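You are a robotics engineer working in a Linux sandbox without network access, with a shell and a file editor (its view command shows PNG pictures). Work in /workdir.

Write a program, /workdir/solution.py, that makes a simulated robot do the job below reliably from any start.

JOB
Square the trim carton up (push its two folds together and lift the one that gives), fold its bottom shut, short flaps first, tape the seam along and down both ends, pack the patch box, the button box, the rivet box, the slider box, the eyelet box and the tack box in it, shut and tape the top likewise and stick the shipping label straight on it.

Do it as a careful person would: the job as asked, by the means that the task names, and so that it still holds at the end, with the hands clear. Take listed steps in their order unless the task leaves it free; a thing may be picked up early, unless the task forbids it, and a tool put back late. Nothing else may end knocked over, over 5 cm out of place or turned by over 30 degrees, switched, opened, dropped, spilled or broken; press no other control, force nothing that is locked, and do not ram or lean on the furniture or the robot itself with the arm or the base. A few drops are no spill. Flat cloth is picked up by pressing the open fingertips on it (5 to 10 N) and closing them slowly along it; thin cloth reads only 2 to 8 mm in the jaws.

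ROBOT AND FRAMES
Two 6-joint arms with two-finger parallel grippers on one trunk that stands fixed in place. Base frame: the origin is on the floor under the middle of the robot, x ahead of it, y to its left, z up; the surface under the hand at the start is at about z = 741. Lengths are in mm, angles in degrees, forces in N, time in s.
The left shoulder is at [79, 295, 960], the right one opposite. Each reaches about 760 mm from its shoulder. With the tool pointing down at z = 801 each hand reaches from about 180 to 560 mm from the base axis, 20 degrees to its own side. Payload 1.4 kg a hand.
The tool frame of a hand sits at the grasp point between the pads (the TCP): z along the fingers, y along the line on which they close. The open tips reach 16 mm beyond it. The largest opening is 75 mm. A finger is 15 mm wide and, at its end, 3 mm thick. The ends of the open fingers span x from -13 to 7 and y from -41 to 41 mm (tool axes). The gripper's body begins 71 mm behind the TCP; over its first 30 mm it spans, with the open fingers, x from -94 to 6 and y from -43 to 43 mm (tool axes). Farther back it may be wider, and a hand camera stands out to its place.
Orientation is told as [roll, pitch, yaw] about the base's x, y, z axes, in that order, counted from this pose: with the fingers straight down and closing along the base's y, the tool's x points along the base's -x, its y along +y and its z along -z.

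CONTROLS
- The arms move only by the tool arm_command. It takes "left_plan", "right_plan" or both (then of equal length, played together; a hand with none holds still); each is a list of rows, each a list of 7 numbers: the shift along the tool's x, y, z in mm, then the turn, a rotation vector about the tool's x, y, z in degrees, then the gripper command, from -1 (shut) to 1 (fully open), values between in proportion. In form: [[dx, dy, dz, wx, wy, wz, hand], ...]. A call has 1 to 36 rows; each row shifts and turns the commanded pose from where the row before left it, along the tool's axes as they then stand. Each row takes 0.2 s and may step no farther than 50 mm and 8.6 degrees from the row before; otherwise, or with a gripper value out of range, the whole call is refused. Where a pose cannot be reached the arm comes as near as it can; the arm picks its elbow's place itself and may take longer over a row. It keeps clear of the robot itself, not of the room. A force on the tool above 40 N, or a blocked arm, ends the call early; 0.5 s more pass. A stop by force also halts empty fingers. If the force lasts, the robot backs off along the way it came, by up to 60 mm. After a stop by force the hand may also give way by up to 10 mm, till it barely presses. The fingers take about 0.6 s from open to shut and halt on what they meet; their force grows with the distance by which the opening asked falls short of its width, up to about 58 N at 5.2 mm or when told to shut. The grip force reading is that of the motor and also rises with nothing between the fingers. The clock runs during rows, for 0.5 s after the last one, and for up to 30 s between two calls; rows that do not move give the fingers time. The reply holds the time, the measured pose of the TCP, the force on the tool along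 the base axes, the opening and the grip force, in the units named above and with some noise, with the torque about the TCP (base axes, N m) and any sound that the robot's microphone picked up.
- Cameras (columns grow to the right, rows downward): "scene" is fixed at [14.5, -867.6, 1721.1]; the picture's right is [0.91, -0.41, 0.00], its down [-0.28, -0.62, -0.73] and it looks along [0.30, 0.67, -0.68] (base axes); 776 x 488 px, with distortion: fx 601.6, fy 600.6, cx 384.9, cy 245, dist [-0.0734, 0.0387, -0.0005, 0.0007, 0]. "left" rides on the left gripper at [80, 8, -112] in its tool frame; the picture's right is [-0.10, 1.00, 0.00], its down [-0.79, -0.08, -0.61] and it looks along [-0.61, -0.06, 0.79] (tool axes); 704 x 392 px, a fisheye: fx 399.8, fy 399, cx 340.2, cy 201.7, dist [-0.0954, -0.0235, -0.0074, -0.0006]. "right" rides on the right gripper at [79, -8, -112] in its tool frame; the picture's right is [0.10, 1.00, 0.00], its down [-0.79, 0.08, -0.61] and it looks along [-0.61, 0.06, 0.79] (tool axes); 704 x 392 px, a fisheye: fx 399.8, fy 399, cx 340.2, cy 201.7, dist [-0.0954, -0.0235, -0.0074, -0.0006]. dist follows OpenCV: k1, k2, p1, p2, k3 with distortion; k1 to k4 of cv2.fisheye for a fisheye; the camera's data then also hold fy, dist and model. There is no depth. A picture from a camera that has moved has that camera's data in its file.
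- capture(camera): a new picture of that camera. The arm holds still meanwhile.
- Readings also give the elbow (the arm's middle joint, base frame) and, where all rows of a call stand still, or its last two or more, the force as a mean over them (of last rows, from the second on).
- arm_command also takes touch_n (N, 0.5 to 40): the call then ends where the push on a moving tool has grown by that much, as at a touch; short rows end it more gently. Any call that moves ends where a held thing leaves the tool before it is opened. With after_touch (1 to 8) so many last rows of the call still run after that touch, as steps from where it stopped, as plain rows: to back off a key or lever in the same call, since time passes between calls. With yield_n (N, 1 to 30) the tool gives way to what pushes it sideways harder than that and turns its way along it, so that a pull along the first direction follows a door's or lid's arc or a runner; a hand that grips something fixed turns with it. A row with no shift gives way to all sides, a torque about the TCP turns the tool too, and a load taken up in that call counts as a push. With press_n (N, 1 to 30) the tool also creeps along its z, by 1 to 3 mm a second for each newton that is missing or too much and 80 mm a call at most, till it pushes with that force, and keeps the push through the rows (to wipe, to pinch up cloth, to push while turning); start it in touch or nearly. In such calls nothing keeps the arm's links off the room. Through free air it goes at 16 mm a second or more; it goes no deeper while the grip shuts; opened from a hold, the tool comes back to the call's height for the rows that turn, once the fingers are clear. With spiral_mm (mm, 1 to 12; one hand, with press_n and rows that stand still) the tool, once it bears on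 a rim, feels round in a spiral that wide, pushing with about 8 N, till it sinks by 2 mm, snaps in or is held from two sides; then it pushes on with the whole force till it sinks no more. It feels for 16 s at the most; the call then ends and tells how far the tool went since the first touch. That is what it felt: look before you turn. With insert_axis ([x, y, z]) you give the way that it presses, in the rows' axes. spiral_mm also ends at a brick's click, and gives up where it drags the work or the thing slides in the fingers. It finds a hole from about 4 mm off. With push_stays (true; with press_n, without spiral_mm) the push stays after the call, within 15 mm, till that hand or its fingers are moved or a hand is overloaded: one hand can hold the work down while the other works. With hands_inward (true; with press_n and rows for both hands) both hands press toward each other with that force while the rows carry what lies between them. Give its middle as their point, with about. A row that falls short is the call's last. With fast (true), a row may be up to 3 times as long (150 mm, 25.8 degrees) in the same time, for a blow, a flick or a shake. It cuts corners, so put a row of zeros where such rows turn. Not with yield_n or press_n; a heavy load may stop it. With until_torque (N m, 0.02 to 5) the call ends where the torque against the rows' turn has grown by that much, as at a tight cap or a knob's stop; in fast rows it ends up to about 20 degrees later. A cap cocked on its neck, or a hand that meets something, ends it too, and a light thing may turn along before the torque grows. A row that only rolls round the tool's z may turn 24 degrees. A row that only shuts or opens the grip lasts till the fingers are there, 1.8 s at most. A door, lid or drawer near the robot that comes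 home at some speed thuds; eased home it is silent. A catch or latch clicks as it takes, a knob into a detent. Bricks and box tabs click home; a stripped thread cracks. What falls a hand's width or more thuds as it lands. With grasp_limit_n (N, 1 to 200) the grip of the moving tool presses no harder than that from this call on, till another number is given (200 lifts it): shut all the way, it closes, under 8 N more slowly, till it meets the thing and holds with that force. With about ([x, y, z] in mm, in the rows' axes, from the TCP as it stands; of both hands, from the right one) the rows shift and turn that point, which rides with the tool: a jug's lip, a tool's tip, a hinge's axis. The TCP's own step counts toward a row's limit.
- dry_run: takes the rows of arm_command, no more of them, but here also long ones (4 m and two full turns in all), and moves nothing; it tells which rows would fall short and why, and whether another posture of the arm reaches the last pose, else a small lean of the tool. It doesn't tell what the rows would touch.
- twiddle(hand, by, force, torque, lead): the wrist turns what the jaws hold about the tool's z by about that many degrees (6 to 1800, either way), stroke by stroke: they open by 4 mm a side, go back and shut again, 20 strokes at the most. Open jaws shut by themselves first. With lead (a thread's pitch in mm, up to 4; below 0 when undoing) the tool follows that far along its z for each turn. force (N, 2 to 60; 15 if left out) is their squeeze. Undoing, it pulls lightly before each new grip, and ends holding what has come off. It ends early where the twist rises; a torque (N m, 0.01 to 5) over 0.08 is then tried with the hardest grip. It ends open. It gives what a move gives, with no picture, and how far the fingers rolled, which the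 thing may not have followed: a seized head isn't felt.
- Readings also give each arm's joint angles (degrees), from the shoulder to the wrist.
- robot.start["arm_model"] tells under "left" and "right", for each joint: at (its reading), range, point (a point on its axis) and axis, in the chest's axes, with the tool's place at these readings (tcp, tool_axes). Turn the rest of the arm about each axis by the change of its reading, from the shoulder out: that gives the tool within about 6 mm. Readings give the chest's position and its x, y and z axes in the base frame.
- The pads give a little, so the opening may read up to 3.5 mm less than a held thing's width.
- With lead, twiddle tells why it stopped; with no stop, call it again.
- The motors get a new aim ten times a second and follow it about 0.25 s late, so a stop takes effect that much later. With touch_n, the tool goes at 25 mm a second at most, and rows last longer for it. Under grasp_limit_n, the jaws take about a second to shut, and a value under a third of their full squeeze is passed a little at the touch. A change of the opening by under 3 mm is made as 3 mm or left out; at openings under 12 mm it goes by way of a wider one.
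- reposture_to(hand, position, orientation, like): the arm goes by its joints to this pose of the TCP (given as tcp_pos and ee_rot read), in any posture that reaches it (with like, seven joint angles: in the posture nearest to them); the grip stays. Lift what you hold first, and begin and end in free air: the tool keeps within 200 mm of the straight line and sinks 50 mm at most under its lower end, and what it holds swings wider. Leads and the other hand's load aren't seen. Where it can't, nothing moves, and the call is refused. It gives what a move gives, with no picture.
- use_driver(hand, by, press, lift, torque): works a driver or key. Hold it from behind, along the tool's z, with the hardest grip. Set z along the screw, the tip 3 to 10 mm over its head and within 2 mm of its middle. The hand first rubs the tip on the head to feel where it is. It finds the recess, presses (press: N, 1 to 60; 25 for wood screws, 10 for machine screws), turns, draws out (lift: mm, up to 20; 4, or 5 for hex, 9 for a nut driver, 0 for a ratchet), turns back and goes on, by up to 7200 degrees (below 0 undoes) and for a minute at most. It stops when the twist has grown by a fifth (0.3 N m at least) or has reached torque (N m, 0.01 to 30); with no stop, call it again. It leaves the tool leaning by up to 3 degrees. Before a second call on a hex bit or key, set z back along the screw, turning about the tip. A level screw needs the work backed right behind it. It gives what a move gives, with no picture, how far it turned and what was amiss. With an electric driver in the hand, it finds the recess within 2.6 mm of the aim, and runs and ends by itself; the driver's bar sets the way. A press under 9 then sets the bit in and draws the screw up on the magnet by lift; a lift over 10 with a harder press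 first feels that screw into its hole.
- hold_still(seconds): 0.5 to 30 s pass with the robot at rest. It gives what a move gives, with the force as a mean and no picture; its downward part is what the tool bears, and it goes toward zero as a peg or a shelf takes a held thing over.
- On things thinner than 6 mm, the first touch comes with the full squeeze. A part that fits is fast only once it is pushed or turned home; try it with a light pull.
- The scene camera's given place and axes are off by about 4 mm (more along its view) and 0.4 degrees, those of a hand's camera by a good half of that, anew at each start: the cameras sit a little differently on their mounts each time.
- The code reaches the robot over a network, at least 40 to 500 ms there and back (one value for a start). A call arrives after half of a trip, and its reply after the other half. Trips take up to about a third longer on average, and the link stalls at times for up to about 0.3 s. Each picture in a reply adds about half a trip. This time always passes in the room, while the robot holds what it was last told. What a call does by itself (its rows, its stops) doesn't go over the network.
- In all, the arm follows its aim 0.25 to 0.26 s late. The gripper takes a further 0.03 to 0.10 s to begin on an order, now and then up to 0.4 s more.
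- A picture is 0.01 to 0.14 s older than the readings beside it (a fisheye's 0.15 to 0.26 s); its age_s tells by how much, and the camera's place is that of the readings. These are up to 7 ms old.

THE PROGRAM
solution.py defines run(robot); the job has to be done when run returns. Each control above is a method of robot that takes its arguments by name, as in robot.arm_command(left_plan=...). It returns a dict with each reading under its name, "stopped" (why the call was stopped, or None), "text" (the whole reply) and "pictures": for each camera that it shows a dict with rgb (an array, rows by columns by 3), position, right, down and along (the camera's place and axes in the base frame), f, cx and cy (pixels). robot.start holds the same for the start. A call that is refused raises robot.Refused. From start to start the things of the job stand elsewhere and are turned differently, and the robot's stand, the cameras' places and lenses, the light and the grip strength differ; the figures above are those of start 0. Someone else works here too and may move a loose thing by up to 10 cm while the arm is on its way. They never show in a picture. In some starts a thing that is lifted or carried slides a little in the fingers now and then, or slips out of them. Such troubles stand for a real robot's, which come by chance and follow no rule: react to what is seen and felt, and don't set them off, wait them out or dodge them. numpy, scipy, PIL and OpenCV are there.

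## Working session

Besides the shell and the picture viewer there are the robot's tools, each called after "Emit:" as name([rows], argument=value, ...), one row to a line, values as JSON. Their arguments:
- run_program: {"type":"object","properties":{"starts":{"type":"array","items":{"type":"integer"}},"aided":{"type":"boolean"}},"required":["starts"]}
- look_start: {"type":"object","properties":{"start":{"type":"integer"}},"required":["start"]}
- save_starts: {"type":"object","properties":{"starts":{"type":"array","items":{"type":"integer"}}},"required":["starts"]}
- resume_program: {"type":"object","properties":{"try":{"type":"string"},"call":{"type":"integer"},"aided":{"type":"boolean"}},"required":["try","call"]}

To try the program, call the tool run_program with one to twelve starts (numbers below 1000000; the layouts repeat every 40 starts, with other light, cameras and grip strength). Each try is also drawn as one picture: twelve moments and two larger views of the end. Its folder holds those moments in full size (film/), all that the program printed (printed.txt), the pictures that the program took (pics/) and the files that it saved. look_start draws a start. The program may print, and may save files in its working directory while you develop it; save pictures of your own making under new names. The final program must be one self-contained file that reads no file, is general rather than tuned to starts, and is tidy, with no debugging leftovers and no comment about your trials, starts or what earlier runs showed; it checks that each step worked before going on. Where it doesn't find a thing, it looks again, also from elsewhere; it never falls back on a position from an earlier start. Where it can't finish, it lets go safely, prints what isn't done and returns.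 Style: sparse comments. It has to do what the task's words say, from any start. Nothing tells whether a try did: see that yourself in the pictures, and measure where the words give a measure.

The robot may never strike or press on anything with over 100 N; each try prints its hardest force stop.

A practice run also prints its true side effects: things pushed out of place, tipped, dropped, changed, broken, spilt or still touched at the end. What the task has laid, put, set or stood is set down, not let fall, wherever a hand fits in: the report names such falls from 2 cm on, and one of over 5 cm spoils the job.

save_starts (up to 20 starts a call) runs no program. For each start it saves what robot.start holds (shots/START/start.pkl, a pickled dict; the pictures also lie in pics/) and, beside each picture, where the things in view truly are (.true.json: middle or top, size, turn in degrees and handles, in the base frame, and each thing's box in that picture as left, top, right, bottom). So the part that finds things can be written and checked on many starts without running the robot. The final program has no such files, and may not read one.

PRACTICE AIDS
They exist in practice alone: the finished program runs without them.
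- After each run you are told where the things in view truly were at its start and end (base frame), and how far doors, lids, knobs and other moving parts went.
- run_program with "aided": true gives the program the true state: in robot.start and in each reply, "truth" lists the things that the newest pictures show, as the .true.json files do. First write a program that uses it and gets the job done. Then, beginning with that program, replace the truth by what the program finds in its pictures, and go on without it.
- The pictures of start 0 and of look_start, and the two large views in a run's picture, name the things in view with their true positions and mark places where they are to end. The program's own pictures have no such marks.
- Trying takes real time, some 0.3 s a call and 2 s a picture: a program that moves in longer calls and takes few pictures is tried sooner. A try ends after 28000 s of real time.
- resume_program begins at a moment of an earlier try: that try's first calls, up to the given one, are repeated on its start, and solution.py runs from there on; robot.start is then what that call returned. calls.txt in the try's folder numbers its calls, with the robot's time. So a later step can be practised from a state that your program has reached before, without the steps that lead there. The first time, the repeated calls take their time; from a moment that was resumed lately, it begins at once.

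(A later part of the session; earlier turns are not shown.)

```bash
cd /workdir; for R in $(ls -d runs/* | tail -3); do echo $R; tail -n +10 $R/log.txt | grep -v '^l' | paste - - | cut -c1-130; done
```

```text
runs/011_start15
r 11 346,-401,822 10,0,-7 e -2,-16,-5 -3,0,0 F -2,-5,-1 w 0.0  	    [383.0, -128.0, 760.0] -97.0 8 bw=178 lw=2 rw=2
r 12 347,-392,822 12,0,-7 e 1,-25,-4 -6,-1,0 F 3,-7,-2 w 0.0  	    [384.0, -128.0, 761.0] -97.0 9 bw=178 lw=2 rw=2
r 14 349,-383,821 14,0,-7 e 1,-34,-3 -8,0,0 F -1,-6,-1 w 0.0  	    [384.0, -128.0, 761.0] -97.0 9 bw=178 lw=2 rw=2
r 15 350,-373,821 17,0,-7 e 2,-42,-3 -10,-1,0 F -2,-8,1 w 0.0  	    [385.0, -128.0, 761.0] -96.0 9 bw=178 lw=2 rw=2
r 16 351,-364,821 19,0,-7 e 5,-52,-4 -12,-1,0 F -2,-11,0 w 0.0  	    [386.0, -128.0, 761.0] -96.0 9 bw=178 lw=2 rw=2
r 18 352,-355,821 21,0,-7 e 9,-61,-4 -14,-2,0 F -1,-12,2 w 0.0  	    [388.0, -128.0, 760.0] -95.0 9 bw=178 lw=2 rw=2
r 19 353,-345,821 23,0,-7 e 13,-70,-5 -17,-3,0 F 0,-14,2 w 0.0  	    [389.0, -128.0, 760.0] -94.0 8 bw=178 lw=2 rw=2
r 20 354,-336,820 25,0,-7 e 15,-79,-6 -19,-4,0 F -2,-15,2 w 0.0  	    [390.0, -129.0, 760.0] -94.0 8 bw=178 lw=2 rw=2
r 22 355,-326,820 28,0,-7 e 17,-88,-7 -21,-4,0 F -2,-17,2 w 0.0  	    [391.0, -129.0, 759.0] -93.0 8 bw=178 lw=2 rw=2
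r 23 357,-317,820 30,0,-7 e 22,-98,-8 -23,-6,0 F -3,-19,2 w 0.0  	    [393.0, -129.0, 759.0] -92.0 8 bw=178 lw=2 rw=2
runs/011_start18
r 9 322,-218,822 10,0,3 e -4,-13,-6 -3,1,0 F 2,0,-2 w 0.0  	    [310.0, 60.0, 760.0] -89.0 8 bw=178 lw=2 rw=2
r 11 321,-208,822 12,0,3 e -3,-22,-5 -5,0,0 F 0,-6,-1 w 0.0  	    [310.0, 60.0, 760.0] -89.0 8 bw=178 lw=2 rw=2
r 12 321,-199,821 14,0,3 e -2,-30,-5 -7,0,0 F 0,-7,1 w 0.0  	    [310.0, 60.0, 760.0] -89.0 8 bw=178 lw=2 rw=2
r 13 320,-190,821 17,0,3 e -2,-39,-5 -9,0,0 F 0,-12,1 w 0.0  	    [310.0, 60.0, 760.0] -89.0 8 bw=178 lw=2 rw=2
r 14 320,-180,821 19,0,3 e -1,-48,-6 -11,0,0 F 0,-13,2 w 0.0  	    [310.0, 60.0, 760.0] -89.0 8 bw=178 lw=2 rw=2
r 16 319,-171,821 21,0,3 e 0,-57,-8 -14,-1,0 F 1,-16,2 w 0.0  	    [310.0, 60.0, 759.0] -89.0 8 bw=178 lw=2 rw=2
r 17 319,-161,821 23,0,3 e 0,-66,-11 -16,-1,0 F 0,-19,2 w 0.0  	    [310.0, 60.0, 759.0] -89.0 8 bw=178 lw=2 rw=2
r 18 318,-152,820 25,0,3 e 0,-76,-13 -19,-1,0 F 2,-20,3 w 0.0  	    [310.0, 60.0, 758.0] -89.0 7 bw=178 lw=2 rw=2
r 20 318,-142,820 28,0,3 e 2,-85,-17 -21,-1,0 F 1,-24,4 w 0.0  	    [310.0, 60.0, 756.0] -89.0 7 bw=178 lw=2 rw=2
r 21 317,-133,820 30,0,3 e -3,-109,-19 -28,-1,2 F 0,0,-1 w 0.0 stopped in row 3 (left hand): the force on the tool passed its limi
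runs/011_start7
r 10 387,-295,822 10,0,-3 e -3,-16,-8 -3,1,0 F 0,-2,-2 w 0.0  	    [405.0, -24.0, 759.0] -93.0 8 bw=178 lw=2 rw=2
r 12 388,-286,822 12,0,-3 e -2,-25,-6 -5,1,0 F -2,-5,-1 w 0.0  	    [405.0, -24.0, 759.0] -93.0 8 bw=178 lw=2 rw=2
r 13 388,-276,821 14,0,-3 e -2,-33,-6 -7,0,0 F 0,-7,0 w 0.0  	    [404.0, -24.0, 760.0] -93.0 8 bw=178 lw=2 rw=2
r 15 389,-267,821 17,0,-3 e -1,-42,-6 -9,0,0 F -1,-11,2 w 0.0  	    [403.0, -24.0, 760.0] -92.0 8 bw=178 lw=2 rw=2
r 16 389,-258,821 19,0,-3 e 0,-51,-6 -11,0,0 F 0,-12,1 w 0.0  	    [403.0, -24.0, 760.0] -92.0 8 bw=178 lw=2 rw=2
r 18 390,-248,821 21,0,-3 e 3,-60,-7 -14,-1,0 F 0,-14,2 w 0.0  	    [404.0, -24.0, 759.0] -92.0 8 bw=178 lw=2 rw=2
r 19 390,-239,821 23,0,-3 e 6,-70,-9 -16,-2,0 F 1,-17,2 w 0.0  	    [406.0, -24.0, 759.0] -91.0 8 bw=178 lw=2 rw=2
r 20 391,-229,820 25,0,-3 e 8,-79,-9 -18,-2,0 F 0,-19,2 w 0.0  	    [407.0, -24.0, 758.0] -91.0 7 bw=178 lw=2 rw=2
r 22 391,-220,820 28,0,-3 e 15,-83,-10 -19,-4,-1 F 2,-18,4 w 0.0  	    [412.0, -25.0, 743.0] -90.0 0 bw=160 lw=20 rw=20
```

```bash
cd /workdir; python3 - <<'EOF'
s=open('bot0.py').read()
s=s.replace('''    def hold(self, t):''','''    def settle(self, tol=1.0, tries=3, **tg):
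        q, self.quiet = self.quiet, True
        for k in range(tries):
            new = {}
            for s, t in tg.items():
                p, R = self.pose(s)
                if np.linalg.norm(t[0] - p) > tol or np.linalg.norm(rotvec(t[1] @ R.T)) > 1:
                    new[s] = (self.cmd[s][0] + t[0] - p, t[1] @ R.T @ self.cmd[s][1])
            if not new:
                break
            self.go(**new)
        self.quiet = q
        if not q: print("  settle", k, {s: (self.pose(s)[0] - t[0]).round(1).tolist() for s, t in tg.items()})

    quiet = False

    def hold(self, t):''')
s=s.replace('''            print(s[0], "%.0f"''','''            if not self.quiet or self.last["stopped"]: print(s[0], "%.0f"''')
s=s.replace("if self.truth: self.tell()","if self.truth and not self.quiet: self.tell()")
open('bot0.py','w').write(s)
EOF
cat > t2.py <<'EOF'

def run(robot):
    b = Bot(robot)
    b.quiet = True
    for rl, rr, h in [(-50,45,0),(-50,45,3),(-50,45,5),(-50,45,7),(-50,20,0),(-50,-5,0)]:
        t = b.truth["trim carton"]
        O = V(*t["centre"][:2], 741); yaw = t["yaw"] + 90
        u = rz(yaw) @ V(0, -1, 0); w = rz(yaw) @ V(1, 0, 0)
        P = lambda a, c, h: O + u * a + w * c + EZ * h
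        RR = lambda r: rz(yaw) @ rpy(r, 0, 0)
        b.go(left=tip(P(-135, 0, 40), RR(rl)), right=tip(P(305, 0, 40), RR(rr)))
        b.go(left=tip(P(-135, 0, -12), RR(rl)), right=tip(P(305, 0, -12), RR(rr)), step=15)
        z0 = b.pose("right")[0][2]
        if h:
            tg = tip(P(305, 0, 0), RR(rr)); tg[0][2] = z0 + h + 8
            b.go(right=(tg[0]+V(0,0,6),tg[1])); tg[0][2] = z0 + h
            b.settle(right=tg, tol=0.7, tries=4)
            dz = b.cmd["right"][0][2] - tip(P(305, 0, 0), RR(rr))[0][2]
        else: dz = -3
        b.go(left=tip(P(-105, 0, -12), RR(rl)), right=tip(P(270, 0, dz), RR(rr+2)), step=8)
        b.snap("right")
        print("variant", rl, rr, h, "z0", z0, "dz", round(b.pose("right")[0][2]-z0,1))
        b.go(right=tip(P(260,0,55), RR(rr+2)), step=8)
        b.snap("right")
        for k in range(1,8):
            b.go(left=tip(P(-105+k*6, 0, -12), RR(rl-k)), right=tip(P(260-k*10,0,55), RR(rr+2+k*1.5)), step=5)
            th = 180-b.truth["trim carton back wall"]["now"]
            print("   ", k, I(b.last["left_force"]), I(b.last["right_force"]), b.truth["trim carton"]["tilt"], round(th,1))
            if th > 6 or b.last["stopped"] or b.last["left_force"][1]>27: break
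        b.go(left=tip(P(-110, 0, -12), RR(rl)), right=tip(P(265,0,50), RR(rr+2)), step=15)
        b.go(right=tip(P(275,0,0), RR(rr+2)), step=15)
        b.go(left=tip(P(-140, 0, 5), RR(rl)), right=tip(P(320,0,5), RR(rr)), step=15)
        b.snap("scene"); b.tell()
EOF
cat base.py bot0.py t2.py > solution.py
```

```text
(no output)
```

Emit:
run_program(starts=[18], aided=true)

```text
start 18: the program ran to its end; ended at 89 s after 82 calls; force stops 0; side effects: none; picture: runs/012_start18/film.png
truly, at the start (base frame, mm): trim carton middle [313.0, 43.0, 743.0], turned -87.0 degrees; patch box middle [592.0, 93.0, 758.0], turned -125.0 degrees; trim carton inside top [268.0, 41.0, 829.0], turned -87.0 degrees; button box middle [339.0, 318.0, 757.0], turned 113.0 degrees; rivet box middle [425.0, 262.0, 755.0], turned 68.0 degrees; slider box middle [246.0, 385.0, 755.0], turned -112.0 degrees; eyelet box middle [523.0, 315.0, 754.0], turned -140.0 degrees; tack box middle [605.0, 199.0, 754.0], turned 75.0 degrees; shipping label middle [516.0, -362.0, 815.0], turned -82.0 degrees; trim carton back bottom flap middle [227.0, -132.0, 753.0], turned to 0.0 degrees (shut 90.0, open 0.0); trim carton back wall middle [321.0, -127.0, 753.0], turned to 178.0 degrees (shut 90.0, open 0.0); trim carton front bottom flap middle [219.0, 38.0, 743.0], turned to 0.0 degrees (shut 90.0, open 0.0); trim carton left bottom flap middle [221.0, 73.0, 750.0], turned to 0.0 degrees (shut 90.0, open 0.0); trim carton left wall middle [311.0, 78.0, 750.0], turned to 2.0 degrees (shut 90.0, open 0.0); trim carton back top flap middle [415.0, -123.0, 753.0], turned to 0.0 degrees (shut 90.0, open 0.0); trim carton front top flap middle [407.0, 47.0, 743.0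], turned to 0.0 degrees (shut 90.0, open 0.0)
truly, at the end (base frame, mm): trim carton middle [313.0, 47.0, 743.0], turned -89.0 degrees; patch box middle [592.0, 93.0, 758.0], turned -125.0 degrees; trim carton inside top [269.0, 46.0, 829.0], turned -89.0 degrees; button box middle [340.0, 322.0, 757.0], turned 111.0 degrees; rivet box middle [435.0, 259.0, 755.0], turned 78.0 degrees; slider box middle [246.0, 385.0, 755.0], turned -112.0 degrees; eyelet box middle [523.0, 315.0, 754.0], turned -140.0 degrees; tack box middle [605.0, 199.0, 754.0], turned 75.0 degrees; shipping label middle [516.0, -362.0, 815.0], turned -82.0 degrees; trim carton left wall middle [313.0, 82.0, 751.0], turned to 2.7 degrees (shut 90.0, open 0.0); trim carton right wall middle [317.0, -159.0, 747.0], turned to 2.7 degrees (shut 90.0, open 0.0); trim carton left bottom flap middle [223.0, 80.0, 751.0], turned to 0.0 degrees (shut 90.0, open 0.0); trim carton left top flap middle [403.0, 83.0, 751.0], turned to 0.0 degrees (shut 90.0, open 0.0); trim carton right bottom flap middle [227.0, -160.0, 747.0], turned to -0.0 degrees (shut 90.0, open 0.0); trim carton back wall middle [316.0, -123.0, 755.0], turned to 177.3 degrees (shut 90.0, open 0.0); trim carton front bottom flap middle [219.0, 45.0, 743.0], turned to 0.0 degrees (shut 90.0, open 0.0)
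truly, parts that move: trim carton back bottom flap turns from 90 (shut) to 0 (open) degrees: 0 at the start, 0 to 0 on the way, 0 at the end; trim carton back wall turns from 90 (shut) to 0 (open) degrees: 178 at the start, 161 to 178 on the way, 177.3 at the end; trim carton front bottom flap turns from 90 (shut) to 0 (open) degrees: 0 at the start, 0 to 0 on the way, 0 at the end; trim carton left bottom flap turns from 90 (shut) to 0 (open) degrees: 0 at the start, 0 to 0 on the way, 0 at the end; trim carton left wall turns from 90 (shut) to 0 (open) degrees: 2 at the start, 2 to 19 on the way, 2.7 at the end; trim carton back top flap turns from 90 (shut) to 0 (open) degrees: 0 at the start, 0 to 0 on the way, 0 at the end; trim carton front top flap turns from 90 (shut) to 0 (open) degrees: 0 at the start, 0 to 0 on the way, 0 at the end; trim carton left top flap turns from 90 (shut) to 0 (open) degrees: 0 at the start, 0 to 0 on the way, 0 at the end
```

```bash
cd /workdir; R=$(ls -d runs/* | tail -1); cat $R/log.txt | tr -s ' ' | tr '\n' '|' | sed 's/variant/\nvariant/g'; python3 crop.py tmp/a.png 1.6 $(ls $R/pics/*right.png | tail -n +2 | awk 'NR%2==0{print $0":270,60,420,260"}')
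```

```text
variant -50 45 0 z0 750.4 dz -0.1| 1 0,16,12 1,-14,0 5 2.0| 2 -1,22,16 2,-18,1 0 14.3| [311.0, 36.0, 743.0] -87.0 0 bw=178 lw=2 rw=2|
variant -50 45 3 z0 750.8 dz -0.1| 1 -3,30,20 4,-10,-1 6 2.0| [310.0, 46.0, 743.0] -88.0 0 lw=2 rw=2|
variant -50 45 5 z0 750.7 dz 0.1| 1 -1,16,12 0,-12,1 1 11.6| [313.0, 40.0, 743.0] -87.0 0 bw=178 lw=2 rw=2|
variant -50 45 7 z0 750.8 dz -0.1| 1 -2,29,20 3,-10,-1 2 12.6| [314.0, 47.0, 743.0] -87.0 0 bw=178 lw=2 rw=2|
variant -50 20 0 z0 753.6 dz 1.0| 1 0,18,13 1,-14,1 0 18.2| [314.0, 41.0, 743.0] -88.0 0 bw=178 lw=2 rw=2|
variant -50 -5 0 z0 757.0 dz 0.6| 1 -3,27,17 -1,-8,0 0 19.0| [313.0, 47.0, 743.0] -89.0 0 bw=177 lw=3 rw=3|
```

View /workdir/tmp/a.png

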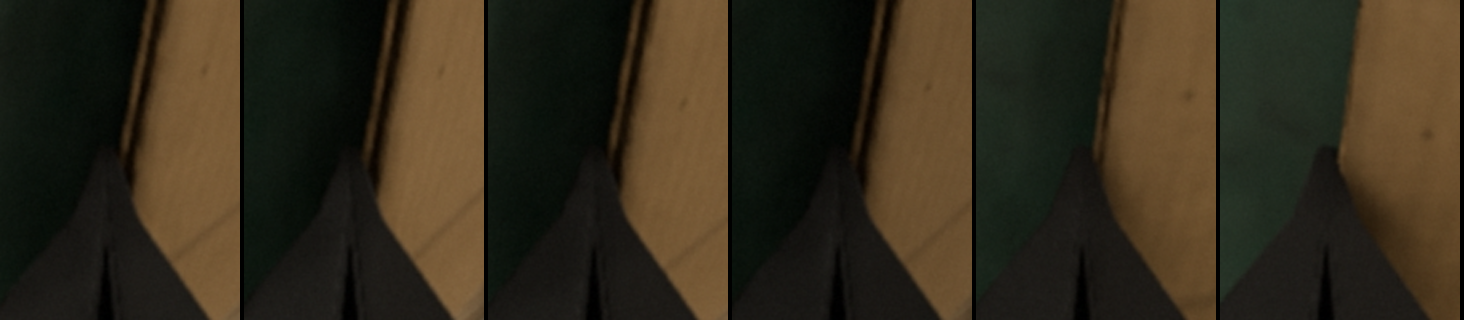

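```bash
cd /workdir && ls && cat base.py && cat bot0.py && cat dev.py
```

```text
base.py
bot0.py
crop.py
dev.py
explore.py
mont.py
pics
runs
shots
solution.py
start0
t1.py
t2.py
t3.py
tmp
import math
import numpy as np
import cv2
from scipy.spatial.transform import Rotation as Rot

R_DOWN = np.diag([-1.0, 1.0, -1.0])
EZ = np.array([0.0, 0.0, 1.0])
SIDES = ("left", "right")


def V(*a):
    return np.array(a, float)


def unit(v):
    v = np.asarray(v, float)
    return v / np.linalg.norm(v)


def turn(axis, deg):
    return Rot.from_rotvec(unit(axis) * math.radians(deg)).as_matrix()


def rz(deg):
    return turn(EZ, deg)


def rpy(r, p, y):
    return Rot.from_euler("xyz", [r, p, y], degrees=True).as_matrix() @ R_DOWN


def to_rpy(R):
    return Rot.from_matrix(R @ R_DOWN.T).as_euler("xyz", degrees=True)


def rotvec(R):
    return np.degrees(Rot.from_matrix(R).as_rotvec())


def from_rotvec(w):
    return Rot.from_rotvec(np.radians(w)).as_matrix()


def axes(z, x):
    """Tool orientation with fingers along z and the camera side toward x."""
    z = unit(z)
    x = unit(np.asarray(x, float) - z * np.dot(x, z))
    return np.column_stack([x, np.cross(z, x), z])


def wrap(a, period=360.0):
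    return (a + period / 2) % period - period / 2


class Kin:
    """Forward and inverse kinematics of one arm, base frame."""
    J = [0, 1, 3, 4, 5, 6]

    def __init__(self, model, chest):
        self.at = np.array(model["at"])[self.J]
        self.lim = np.array(model["range"])[self.J]
        self.pt = np.array(model["point"])[self.J] + chest
        self.ax = np.array([unit(model["axis"][j]) for j in self.J])
        self.tcp = np.array(model["tcp"]) + chest
        self.R0 = Rot.from_matrix(np.array(model["tool_axes"]).T).as_matrix()
        self.K = [np.array([[0, -a[2], a[1]], [a[2], 0, -a[0]], [-a[1], a[0], 0]]) for a in self.ax]

    def chain(self, q):
        R, t = np.eye(3), np.zeros(3)
        pts, axs = [], []
        for i in range(6):
            pts.append(R @ self.pt[i] + t)
            axs.append(R @ self.ax[i])
            a = math.radians(q[i] - self.at[i])
            Ri = np.eye(3) + math.sin(a) * self.K[i] + (1 - math.cos(a)) * self.K[i] @ self.K[i]
            t = t + R @ (self.pt[i] - Ri @ self.pt[i])
            R = R @ Ri
        return R @ self.tcp + t, R @ self.R0, np.array(pts), np.array(axs)

    def jac(self, q):
        p, R, pts, axs = self.chain(q)
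        return p, R, np.vstack([np.cross(axs, p - pts).T, axs.T])

    def ik(self, p, R, q, n=40):
        q = np.array(q, float)
        W = V(1, 1, 1, 200, 200, 200)
        for _ in range(n):
            pc, Rc, J = self.jac(q)
            e = np.r_[p - pc, Rot.from_matrix(R @ Rc.T).as_rotvec()] * W
            if np.abs(e).max() < 0.05:
                break
            J = J * W[:, None]
            dq = np.degrees(np.linalg.solve(J.T @ J + 50 * np.eye(6), J.T @ e))
            q = np.clip(q + dq * min(1, 25 / np.abs(dq).max()), self.lim[:, 0], self.lim[:, 1])
        return q, float(np.linalg.norm(e))

    def margin(self, q):
        return float(np.minimum(q - self.lim[:, 0], self.lim[:, 1] - q).min())


class Cam:
    """One picture with its camera model; R's columns are right, down, along."""

    def __init__(self, pic):
        self.rgb = np.asarray(pic["rgb"])
        self.p = np.array(pic["position"], float)
        self.R = Rot.from_matrix(np.column_stack([pic["right"], pic["down"], pic["along"]])).as_matrix()
        self.f = V(pic["f"], pic.get("fy", pic["f"]))
        self.c = V(pic["cx"], pic["cy"])
        self.k = np.array(pic["dist"], float)
        self.fish = pic["model"] == "fisheye"
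        self.h, self.w = self.rgb.shape[:2]

    def local(self, X):
        k = self.k
        if self.fish:
            r = np.hypot(X[..., 0], X[..., 1]) + 1e-9
            t = np.arctan2(r, X[..., 2])
            t2 = np.minimum(t, 1.25) ** 2
            d = t * (1 + t2 * (k[0] + t2 * (k[1] + t2 * (k[2] + t2 * k[3]))))
            return X[..., :2] * (d / r)[..., None] * self.f + self.c
        z = np.maximum(X[..., 2], 1.0)
        x, y = X[..., 0] / z, X[..., 1] / z
        r2 = np.minimum(x * x + y * y, 1.5)
        s = 1 + r2 * (k[0] + r2 * (k[1] + r2 * k[4]))
        u = x * s + 2 * k[2] * x * y + k[3] * (r2 + 2 * x * x)
        v = y * s + k[2] * (r2 + 2 * y * y) + 2 * k[3] * x * y
        return np.stack([u, v], -1) * self.f + self.c

    def project(self, P):
        return self.local((np.asarray(P, float) - self.p) @ self.R)

    def rays(self, uv):
        uv = np.asarray(uv, float)
        K = np.array([[self.f[0], 0, self.c[0]], [0, self.f[1], self.c[1]], [0, 0, 1]])
        fn = cv2.fisheye.undistortPoints if self.fish else cv2.undistortPoints
        xy = fn(uv.reshape(-1, 1, 2), K, self.k).reshape(uv.shape)
        d = np.concatenate([xy, np.ones(xy.shape[:-1] + (1,))], -1) @ self.R.T
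        return d / np.linalg.norm(d, axis=-1, keepdims=True)

    def hit(self, uv, z):
        d = self.rays(uv)
        return self.p + d * ((z - self.p[2]) / d[..., 2])[..., None]

    def sample(self, P, img=None):
        uv = self.project(P).astype(np.float32)
        return cv2.remap(self.rgb if img is None else img, uv[..., 0], uv[..., 1], cv2.INTER_LINEAR)


class Bot:
    def __init__(self, robot):
        self.r = robot
        self.last = robot.start
        self.kin = {s: Kin(robot.start["arm_model"][s], np.array(robot.start["chest position"])) if "arm_model" in robot.start else Kin(MODEL[s], V(0,0,960)) for s in SIDES}
        self.cmd = {s: self.pose(s) for s in SIDES}
        self.grip = {s: min(1, self.last[s + "_grip_width"] / 37.5 - 1) for s in SIDES}
        self.truth = {t["name"]: t for t in robot.start.get("truth", [])}

    def pose(self, s):
        return np.array(self.last[s + "_tcp_pos"], float), rpy(*self.last[s + "_ee_rot"])

    def q(self, s):
        return np.array(self.last[s + "_joint angles"])[Kin.J]

    def rows(self, s, path):
        p, R = self.cmd[s]
        out = []
        for p2, R2, g in path:
            out.append([float(x) for x in np.r_[R.T @ (p2 - p), rotvec(R.T @ R2), np.clip(g,-1,1)]])
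            p, R = p2, R2
        self.cmd[s] = (p, R)
        self.grip[s] = g
        return out

    def line(self, a, b, g, n):
        w = rotvec(a[1].T @ b[1])
        return [(a[0] + (b[0] - a[0]) * k / n, a[1] @ from_rotvec(w * k / n), g) for k in range(1, n + 1)]

    def ok(self, s, path):
        q = self.q(s)
        for p, R, g in path:
            q, e = self.kin[s].ik(p, R, q)
            if e > 1:
                print("UNREACHABLE", s, p.round(), to_rpy(R).round(), q.round(), round(e))
                return False
        return True

    def play(self, paths, **kw):
        if not all(self.ok(s, paths[s]) for s in paths):
            return None
        n = max(len(p) for p in paths.values())
        for i in range(0, n, 36):
            self.last = self.r.arm_command(**{s + "_plan": self.rows(s, paths[s][i:i + 36]) for s in paths}, **kw)
            self.truth.update({t["name"]: t for t in self.last.get("truth", [])})
            if self.last["stopped"]:
                break
        for s in paths:
            p, R = self.pose(s)
            if not self.quiet or self.last["stopped"]: print(s[0], "%.0f" % self.last["time_s"], I(self.cmd[s][0]), I(to_rpy(self.cmd[s][1])), "e", I(p - self.cmd[s][0]), I(rotvec(R @ self.cmd[s][1].T)), "F", I(self.last[s + "_force"]), "w", self.last[s + "_grip_width"], (self.last["stopped"] or "")[:70], self.last.get("sound", ""))
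            if self.last["stopped"]:
                self.cmd[s] = (p, R)
        if self.truth and not self.quiet: self.tell()
        return self.last

    def settle(self, tol=1.0, tries=3, **tg):
        q, self.quiet = self.quiet, True
        for k in range(tries):
            new = {}
            for s, t in tg.items():
                p, R = self.pose(s)
                if np.linalg.norm(t[0] - p) > tol or np.linalg.norm(rotvec(t[1] @ R.T)) > 1:
                    new[s] = (self.cmd[s][0] + t[0] - p, t[1] @ R.T @ self.cmd[s][1])
            if not new:
                break
            self.go(**new)
        self.quiet = q
        if not q: print("  settle", k, {s: (self.pose(s)[0] - t[0]).round(1).tolist() for s, t in tg.items()})

    quiet = False

    def hold(self, t):
        self.last = self.r.hold_still(seconds=t)
        self.truth.update({t["name"]: t for t in self.last.get("truth", [])})
        self.tell()

    def go(self, left=None, right=None, step=35, n=1, **kw):
        tg = {s: t for s, t in (("left", left), ("right", right)) if t is not None}
        for s, t in tg.items():
            n = max(n, math.ceil(np.linalg.norm(t[0] - self.cmd[s][0]) / step), math.ceil(np.linalg.norm(rotvec(t[1].T @ self.cmd[s][1])) / 8))
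        return self.play({s: self.line(self.cmd[s], t, t[2] if len(t) > 2 else self.grip[s], n) for s, t in tg.items()}, **kw)

    def snap(self, c):
        r = self.r.capture(camera=c)
        self.truth.update({t["name"]: t for t in r.get("truth", [])})
        return Cam(r["pictures"][c])

    def tell(self):
        t = self.truth
        cur = {x["name"] for x in self.last.get("truth", [])}
        print("   ", t.get("trim carton", {}).get("centre"), t.get("trim carton", {}).get("yaw"), t.get("trim carton", {}).get("tilt"), " ".join("%s=%.0f" % ("".join(w[0] for w in n.split()[2:]), v["now"]) for n, v in sorted(t.items()) if "now" in v and n in cur and abs(v["now"]) > 1.5))


np.set_printoptions(suppress=True, linewidth=200)
MODEL = {'left': {'at': [14.68, 11.43, 0.0, 97.04, 71.39, 90.0, 14.83], 'range': [[-148.0, 173.0], [-88.0, 118.0], [0.0, 0.0], [2.0, 175.0], [-88.0, 88.0], [2.0, 178.0], [-118.0, 118.0]], 'point': [[60.0, 300.0, -40.9], [79.3, 294.9, 0.0], [79.3, 294.9, 0.0], [130.0, 281.6, 258.8], [373.1, 217.9, 238.0], [411.5, 207.9, 164.1], [373.4, 217.9, 128.7]], 'axis': [[0.0, 0.0, -1.0], [0.2535, 0.9673, 0.0], [0.0, 0.0, 0.0], [0.2535, 0.9673, 0.0], [0.2535, 0.9673, 0.0], [0.9673, -0.2535, 0.0024], [-0.0023, 0.0007, 1.0]], 'slides': [False, False, False, False, False, False, False], 'tcp': [329.7, 217.7, -2.4], 'tool_axes': [[-1.0, -0.0025, -0.0023], [-0.0025, 1.0, -0.0007], [0.0023, -0.0007, -1.0]]}, 'right': {'at': [44.82, 18.21, 0.0, 88.3, 73.09, 90.15, 44.75], 'range': [[-148.0, 173.0], [-88.0, 118.0], [0.0, 0.0], [2.0, 175.0], [-88.0, 88.0], [2.0, 178.0], [-118.0, 118.0]], 'point': [[60.0, -300.0, -40.9], [74.2, -285.9, 0.0], [74.2, -285.9, 0.0], [132.7, -227.7, 250.8], [311.4, -50.2, 238.7], [339.8, -22.0, 165.0], [312.0, -49.7, 129.4]], 'axis': [[0.0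, 0.0, 1.0], [-0.7049, 0.7093, 0.0], [0.0, 0.0, 0.0], [-0.7049, 0.7093, 0.0], [-0.7049, 0.7093, 0.0], [-0.7093, -0.7049, -0.0071], [0.0069, 0.0031, -1.0]], 'slides': [False, False, False, False, False, False, False], 'tcp': [268.9, -49.3, -1.9], 'tool_axes': [[-1.0, -0.0012, -0.0069], [-0.0012, 1.0, 0.0031], [0.0069, 0.0031, -1.0]]}}
_LOG = open("log.txt", "w")
_print = print
def print(*a):
    _print(*a, file=_LOG, flush=True)

def I(v):
    return ",".join("%d" % round(x) for x in v)
tip = lambda p, R, g=-1: (p - R[:, 2] * 16, R, g)
import json,pickle,glob
from base import *
def load(f):
    f=f[:-4] if f.endswith('.png') else f
    d=json.load(open(f+'.json')); d['rgb']=cv2.imread(f+'.png')[:,:,::-1].copy(); return Cam(d)
def start(s): return pickle.load(open(f'/workdir/shots/{s}/start.pkl','rb'))
def truth(s):
    T={}
    for c in ['scene','left','right']:
        for t in json.load(open(f'/workdir/shots/{s}/pics/000_{c}.true.json'))['things']: T[t['name']]=t
    return T
def top(cam,z,x0,x1,y0,y1,res=1.0,grid=0):
    xs=np.arange(x1,x0,-res); ys=np.arange(y1,y0,-res)
    X,Y=np.meshgrid(xs,ys,indexing='ij')
    im=cam.sample(np.stack([X,Y,X*0+z],-1)).copy()
    if grid:
        for x in range(int(np.ceil(x0/grid)*grid),int(x1),grid):
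            r=int((x1-x)/res); im[r:r+1,::4]=(0,255,255); cv2.putText(im,str(x),(0,r),0,0.35,(255,255,0),1)
        for y in range(int(np.ceil(y0/grid)*grid),int(y1),grid):
            c=int((y1-y)/res); im[::4,c:c+1]=(0,255,255); cv2.putText(im,str(y),(c,10),0,0.35,(255,255,0),1)
    return im
def save(f,ims,cols=None):
    if not isinstance(ims,list): ims=[ims]
    cols=cols or len(ims)
    ims=[np.dstack([i]*3) if i.ndim==2 else i for i in ims]
    h=max(i.shape[0] for i in ims); w=max(i.shape[1] for i in ims)
    ims=[np.pad(i,((0,h-i.shape[0]+2),(0,w-i.shape[1]+2),(0,0))) for i in ims]
    while len(ims)%cols: ims.append(ims[0]*0)
    cv2.imwrite(f,np.vstack([np.hstack(ims[k:k+cols]) for k in range(0,len(ims),cols)])[:,:,::-1])
_d=start(0)
KIN={s:Kin(_d['arm_model'][s],np.array(_d['chest position'])) for s in SIDES}
def reach(s,p,R):
    k=KIN[s]; best=None
    sg=1 if s=='right' else -1
    b=math.degrees(math.atan2(p[1]+300*sg,p[0]-60))*sg
    for q0 in ([b,30,90,50,90,0],[b,50,110,-20,90,0],[b,20,130,-40,90,0],[b-30,40,100,20,50,0],[b+30,40,100,20,130,0]):
        q,e=k.ik(p,R,q0)
        if best is None or e<best[1]-0.1: best=(q,e)
        if e<0.2: break
    return best
np.set_printoptions(suppress=True,precision=1,linewidth=200)
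def tri(obs):
    A=np.zeros((3,3)); b=np.zeros(3)
    for c,uv in obs:
        d=c.rays(np.array([uv],float))[0]; M=np.eye(3)-np.outer(d,d); A+=M; b+=M@c.p
    X=np.linalg.solve(A,b)
    return X,[float(np.linalg.norm(c.project(X)-uv).round(1)) for c,uv in obs]
```

```bash
cd /workdir && cat t2.py && echo ------- && cat t3.py && ls runs && ls runs/012_start18 && cat shots/0/pics/000_scene.true.json | head -c 6000
```

```text
def run(robot):
    b = Bot(robot)
    b.quiet = True
    for rl, rr, h in [(-50,45,0),(-50,45,3),(-50,45,5),(-50,45,7),(-50,20,0),(-50,-5,0)]:
        t = b.truth["trim carton"]
        O = V(*t["centre"][:2], 741); yaw = t["yaw"] + 90
        u = rz(yaw) @ V(0, -1, 0); w = rz(yaw) @ V(1, 0, 0)
        P = lambda a, c, h: O + u * a + w * c + EZ * h
        RR = lambda r: rz(yaw) @ rpy(r, 0, 0)
        b.go(left=tip(P(-135, 0, 40), RR(rl)), right=tip(P(305, 0, 40), RR(rr)))
        b.go(left=tip(P(-135, 0, -12), RR(rl)), right=tip(P(305, 0, -12), RR(rr)), step=15)
        z0 = b.pose("right")[0][2]
        if h:
            tg = tip(P(305, 0, 0), RR(rr)); tg[0][2] = z0 + h + 8
            b.go(right=(tg[0]+V(0,0,6),tg[1])); tg[0][2] = z0 + h
            b.settle(right=tg, tol=0.7, tries=4)
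            dz = b.cmd["right"][0][2] - tip(P(305, 0, 0), RR(rr))[0][2]
        else: dz = -3
        b.go(left=tip(P(-105, 0, -12), RR(rl)), right=tip(P(270, 0, dz), RR(rr+2)), step=8)
        b.snap("right")
        print("variant", rl, rr, h, "z0", z0, "dz", round(b.pose("right")[0][2]-z0,1))
        b.go(right=tip(P(260,0,55), RR(rr+2)), step=8)
        b.snap("right")
        for k in range(1,8):
            b.go(left=tip(P(-105+k*6, 0, -12), RR(rl-k)), right=tip(P(260-k*10,0,55), RR(rr+2+k*1.5)), step=5)
            th = 180-b.truth["trim carton back wall"]["now"]
            print("   ", k, I(b.last["left_force"]), I(b.last["right_force"]), b.truth["trim carton"]["tilt"], round(th,1))
            if th > 6 or b.last["stopped"] or b.last["left_force"][1]>27: break
        b.go(left=tip(P(-110, 0, -12), RR(rl)), right=tip(P(265,0,50), RR(rr+2)), step=15)
        b.go(right=tip(P(275,0,0), RR(rr+2)), step=15)
        b.go(left=tip(P(-140, 0, 5), RR(rl)), right=tip(P(320,0,5), RR(rr)), step=15)
        b.snap("scene"); b.tell()
-------

def run(robot):
    b = Bot(robot)
    print(list(robot.start))
    O = V(466,-51, 741); yaw = 6
    u = rz(yaw) @ V(0, -1, 0); w = rz(yaw) @ V(1, 0, 0)
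    P = lambda a, c, h: O + u * a + w * c + EZ * h
    RL = rz(yaw) @ rpy(-35, 0, 0)
    tip = lambda p, R: (p - R[:, 2] * 16, R, -1)
    RR = rz(yaw) @ rpy(45, 0, 0)
    b.cmd["left"] = tip(P(-105, -15, -3), RL)[:2]
    b.cmd["right"] = tip(P(120, -15, 110), RR)[:2]
    b.snap("left"); b.snap("right"); b.tell()
    b.go(right=tip(P(130, -15, 150), RR), step=8)
    b.snap("left"); b.tell()
    b.go(right=tip(P(100, -15, 150), RR), step=8)
    b.snap("left"); b.tell()
    b.go(right=tip(P(60, -15, 130), RR), step=8)
    b.snap("left"); b.tell()
    b.snap("scene"); b.tell()
    RR = rz(yaw) @ rpy(20, -15, 0)
    b.go(right=tip(P(330, -30, 130), RR), step=8)
    b.snap("scene"); b.tell()
    robot.hold_still(seconds=10)
    b.snap("scene"); b.tell()
002_start1
003_start0
004_start0
005_start0
006_start0
007_start0
008_start7
009_start7
010_start7
011_start15
011_start18
011_start7
012_start18
calls.txt
film
film.png
log.txt
pics
printed.txt
solution.py
{"time_s": 0.0, "things": [{"name": "trim carton", "centre": [466.0, -51.0, 743.0], "size": [240.0, 101.0, 4.0], "yaw": -84.0, "tilt": 0, "foot_top_z": [741.0, 744.0]}, {"name": "patch box", "centre": [420.0, 376.0, 758.0], "size": [68.0, 50.0, 36.0], "yaw": -73.0, "tilt": 0, "foot_top_z": [740.0, 776.0], "box": [318, 165, 338, 186]}, {"name": "trim carton inside", "top": [422.0, -55.0, 829.0], "size": [228.0, 158.0], "yaw": -84.0}, {"name": "button box", "centre": [430.0, 225.0, 757.0], "size": [65.0, 45.0, 34.0], "yaw": -72.0, "tilt": 0, "foot_top_z": [740.0, 774.0], "box": [362, 209, 374, 219]}, {"name": "rivet box", "centre": [296.0, 271.0, 755.0], "size": [60.0, 42.0, 30.0], "yaw": 54.0, "tilt": 0, "foot_top_z": [740.0, 770.0]}, {"name": "slider box", "centre": [338.0, 183.0, 755.0], "size": [60.0, 42.0, 30.0], "yaw": -52.0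, "tilt": 0, "foot_top_z": [740.0, 770.0], "box": [315, 222, 340, 246]}, {"name": "eyelet box", "centre": [531.0, 209.0, 754.0], "size": [55.0, 40.0, 28.0], "yaw": -103.0, "tilt": 0, "foot_top_z": [740.0, 768.0], "box": [388, 194, 407, 217]}, {"name": "tack box", "centre": [624.0, 232.0, 754.0], "size": [55.0, 40.0, 28.0], "yaw": -42.0, "tilt": 0, "foot_top_z": [740.0, 768.0], "box": [414, 181, 438, 202]}, {"name": "shipping label", "centre": [613.0, -339.0, 815.0], "size": [76.0, 44.0, 0.0], "yaw": -113.0, "tilt": 0, "foot_top_z": [815.0, 816.0], "box": [543, 317, 574, 349]}, {"name": "trim carton left bottom flap", "centre": [373.0, -25.0, 750.0], "handles": [[342.0, -56.0, 751.0]], "moves": "turns", "axis": [0.1, -0.99, 0.03], "pivot": [416.0, -20.0, 750.0], "now": 0.0, "shut_open": [90.0, 0.0], "box": [344, 258, 414, 317]}, {"name": "trim carton front bottom flap", "centre": [373.0, -60.0, 743.0], "handles": [[334.0, -25.0, 743.0]], "moves": "turns", "axis": [-0.1, 0.99, 0.0], "pivot": [416.0, -56.0, 743.0], "now": 0.0, "shut_open": [90.0, 0.0], "box": [342, 273, 412, 344]}, {"name": "trim carton left wall", "centre": [463.0, -16.0, 750.0], "moves": "turns", "axis": [-0.99, -0.1, 0.0], "pivot": [472.0, -100.0, 751.0], "now": 2.0, "shut_open": [90.0, 0.0], "box": [376, 243, 451, 302]}, {"name": "trim carton back bottom flap", "centre": [391.0, -229.0, 753.0], "handles": [[360.0, -272.0, 753.0]], "moves": "turns", "axis": [0.1, -0.99, 0.0], "pivot": [434.0, -225.0, 753.0], "now": 0.0, "shut_open": [90.0, 0.0], "box": [379, 304, 480, 403]}, {"name": "trim carton right bottom flap", "centre": [398.0, -264.0, 746.0], "handles": [[361.0, -240.0, 745.0]], "moves": "turns", "axis": [-0.1, 0.99, -0.03], "pivot": [441.0, -259.0, 746.0], "now": -0.0, "shut_open": [90.0, 0.0], "box":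 [444, 384, 480, 403]}, {"name": "trim carton back wall", "centre": [484.0, -219.0, 753.0], "moves": "turns", "axis": [-0.99, -0.1, 0.0], "pivot": [496.0, -339.0, 751.0], "now": 178.0, "shut_open": [90.0, 0.0], "box": [413, 285, 523, 385]}, {"name": "trim carton left top flap", "centre": [552.0, -6.0, 750.0], "handles": [[587.0, -3.0, 750.0]], "moves": "turns", "axis": [-0.1, 0.99, -0.03], "pivot": [509.0, -11.0, 750.0], "now": 0.0, "shut_open": [90.0, 0.0], "box": [411, 232, 482, 286]}]}
```

View /workdir/start0/pics/000_scene.png

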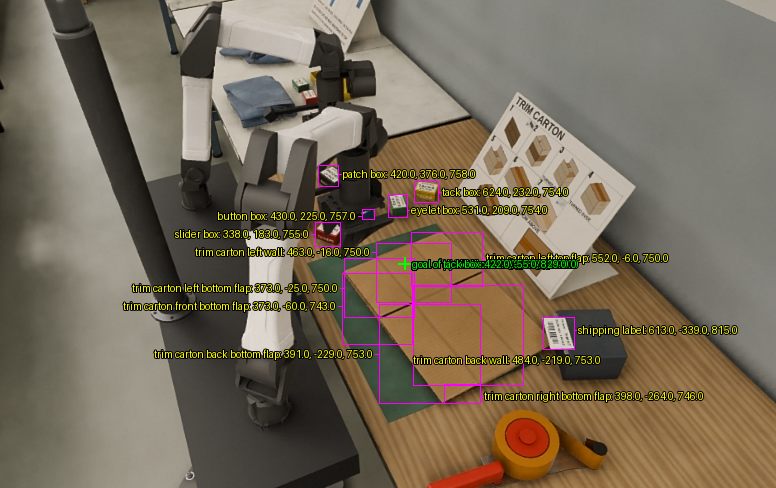

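```bash
cd /workdir && cat > t1.py <<'EOF'

def run(robot):
    b = Bot(robot)
    t = b.truth["trim carton"]
    O = V(*t["centre"][:2], 741); yaw = t["yaw"] + 90
    u = rz(yaw) @ V(0, -1, 0); w = rz(yaw) @ V(1, 0, 0)
    P = lambda a, c, h: O + u * a + w * c + EZ * h
    RR = lambda r: rz(yaw) @ rpy(r, 0, 0)
    c = -20
    b.quiet = True
    b.go(left=tip(P(-135, c, 40), RR(-50)), right=tip(P(305, c, 40), RR(45)))
    b.go(left=tip(P(-135, c, -12), RR(-50)), right=tip(P(305, c, -12), RR(45)), step=15)
    b.go(left=tip(P(-105, c, -12), RR(-50)), right=tip(P(270, c, -3), RR(47)), step=8)
    b.snap("right")
    b.quiet = False
    b.go(right=tip(P(260,c,55), RR(47)), step=8)
    for k in range(1,8):
        b.go(left=tip(P(-105+k*6, c, -12), RR(-50-k)), right=tip(P(260-k*10,c,55+2*k), RR(47+k*1.5)), step=5)
        th = 180-b.truth["trim carton back wall"]["now"]
        if th > 6 or b.last["stopped"]: break
    arc = lambda a, r: P(120 + r*math.cos(math.radians(a)), c, r*math.sin(math.radians(a)))
    b.go(left=tip(P(-105, c, -12), RR(-55)), right=tip(arc(35,150), RR(50)), step=8)
    for a in (55, 75, 90):
        b.go(right=tip(arc(a,150), RR(52)), step=8)
    b.snap("scene"); b.tell()
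    for a, r, ro in ((100,140,50),(110,130,45),(120,125,40),(130,125,35)):
        b.go(right=tip(arc(a,r), RR(ro)), step=8)
    b.snap("scene"); b.tell()
    b.go(left=tip(P(-170, c, 10), RR(-62)), step=10)
    b.go(left=tip(P(-300, c, 120), RR(-45)), step=30)
    for a, r, ro in ((140,130,30),(150,135,25),(160,140,20)):
        b.go(right=tip(arc(a,r), RR(ro)), step=8)
    b.snap("scene"); b.tell()
    for a, r, ro in ((130,180,25),(100,200,30),(80,260,30)):
        b.go(right=tip(arc(a,r), RR(ro)), step=15)
    b.snap("scene"); b.tell()
    b.hold(10)
EOF
cat base.py bot0.py t1.py > solution.py; python3 -c "
from dev import *
for s in range(20):
    T=truth(s); t=T.get('trim carton'); l=T.get('shipping label'); g=T.get('red tape gun')
    print(s,t and (t['centre'],t['yaw']), l and l['centre'], g and (g['centre'],g['yaw']))
"
```

```text
0 ([466.0, -51.0, 743.0], -84.0) [613.0, -339.0, 815.0] None
1 ([342.0, -19.0, 743.0], -97.0) [567.0, -272.0, 815.0] None
2 ([453.0, 23.0, 743.0], -85.0) [538.0, -352.0, 815.0] None
3 ([462.0, -82.0, 743.0], -87.0) [643.0, -463.0, 815.0] None
4 ([383.0, -156.0, 743.0], -87.0) [528.0, -514.0, 815.0] None
5 ([466.0, 71.0, 743.0], -88.0) [582.0, -309.0, 815.0] None
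6 None [523.0, -462.0, 815.0] None
7 ([406.0, -35.0, 743.0], -93.0) [516.0, -414.0, 815.0] None
8 ([328.0, -55.0, 743.0], -86.0) [450.0, -415.0, 815.0] None
9 ([369.0, -14.0, 743.0], -104.0) [571.0, -299.0, 815.0] None
10 ([455.0, -32.0, 743.0], -99.0) [529.0, -416.0, 815.0] None
11 ([402.0, -32.0, 743.0], -105.0) [449.0, -405.0, 815.0] None
12 ([459.0, -84.0, 743.0], -83.0) [498.0, -456.0, 815.0] None
13 ([416.0, 47.0, 743.0], -83.0) [558.0, -303.0, 815.0] None
14 ([318.0, -86.0, 743.0], -78.0) [450.0, -465.0, 815.0] None
15 ([383.0, -143.0, 743.0], -97.0) [540.0, -513.0, 815.0] None
16 ([473.0, -79.0, 743.0], -96.0) [483.0, -465.0, 815.0] None
17 ([509.0, -104.0, 743.0], -123.0) [671.0, -459.0, 815.0] None
18 ([313.0, 43.0, 743.0], -87.0) [516.0, -362.0, 815.0] None
19 ([455.0, -101.0, 743.0], -101.0) [580.0, -399.0, 815.0] None
```

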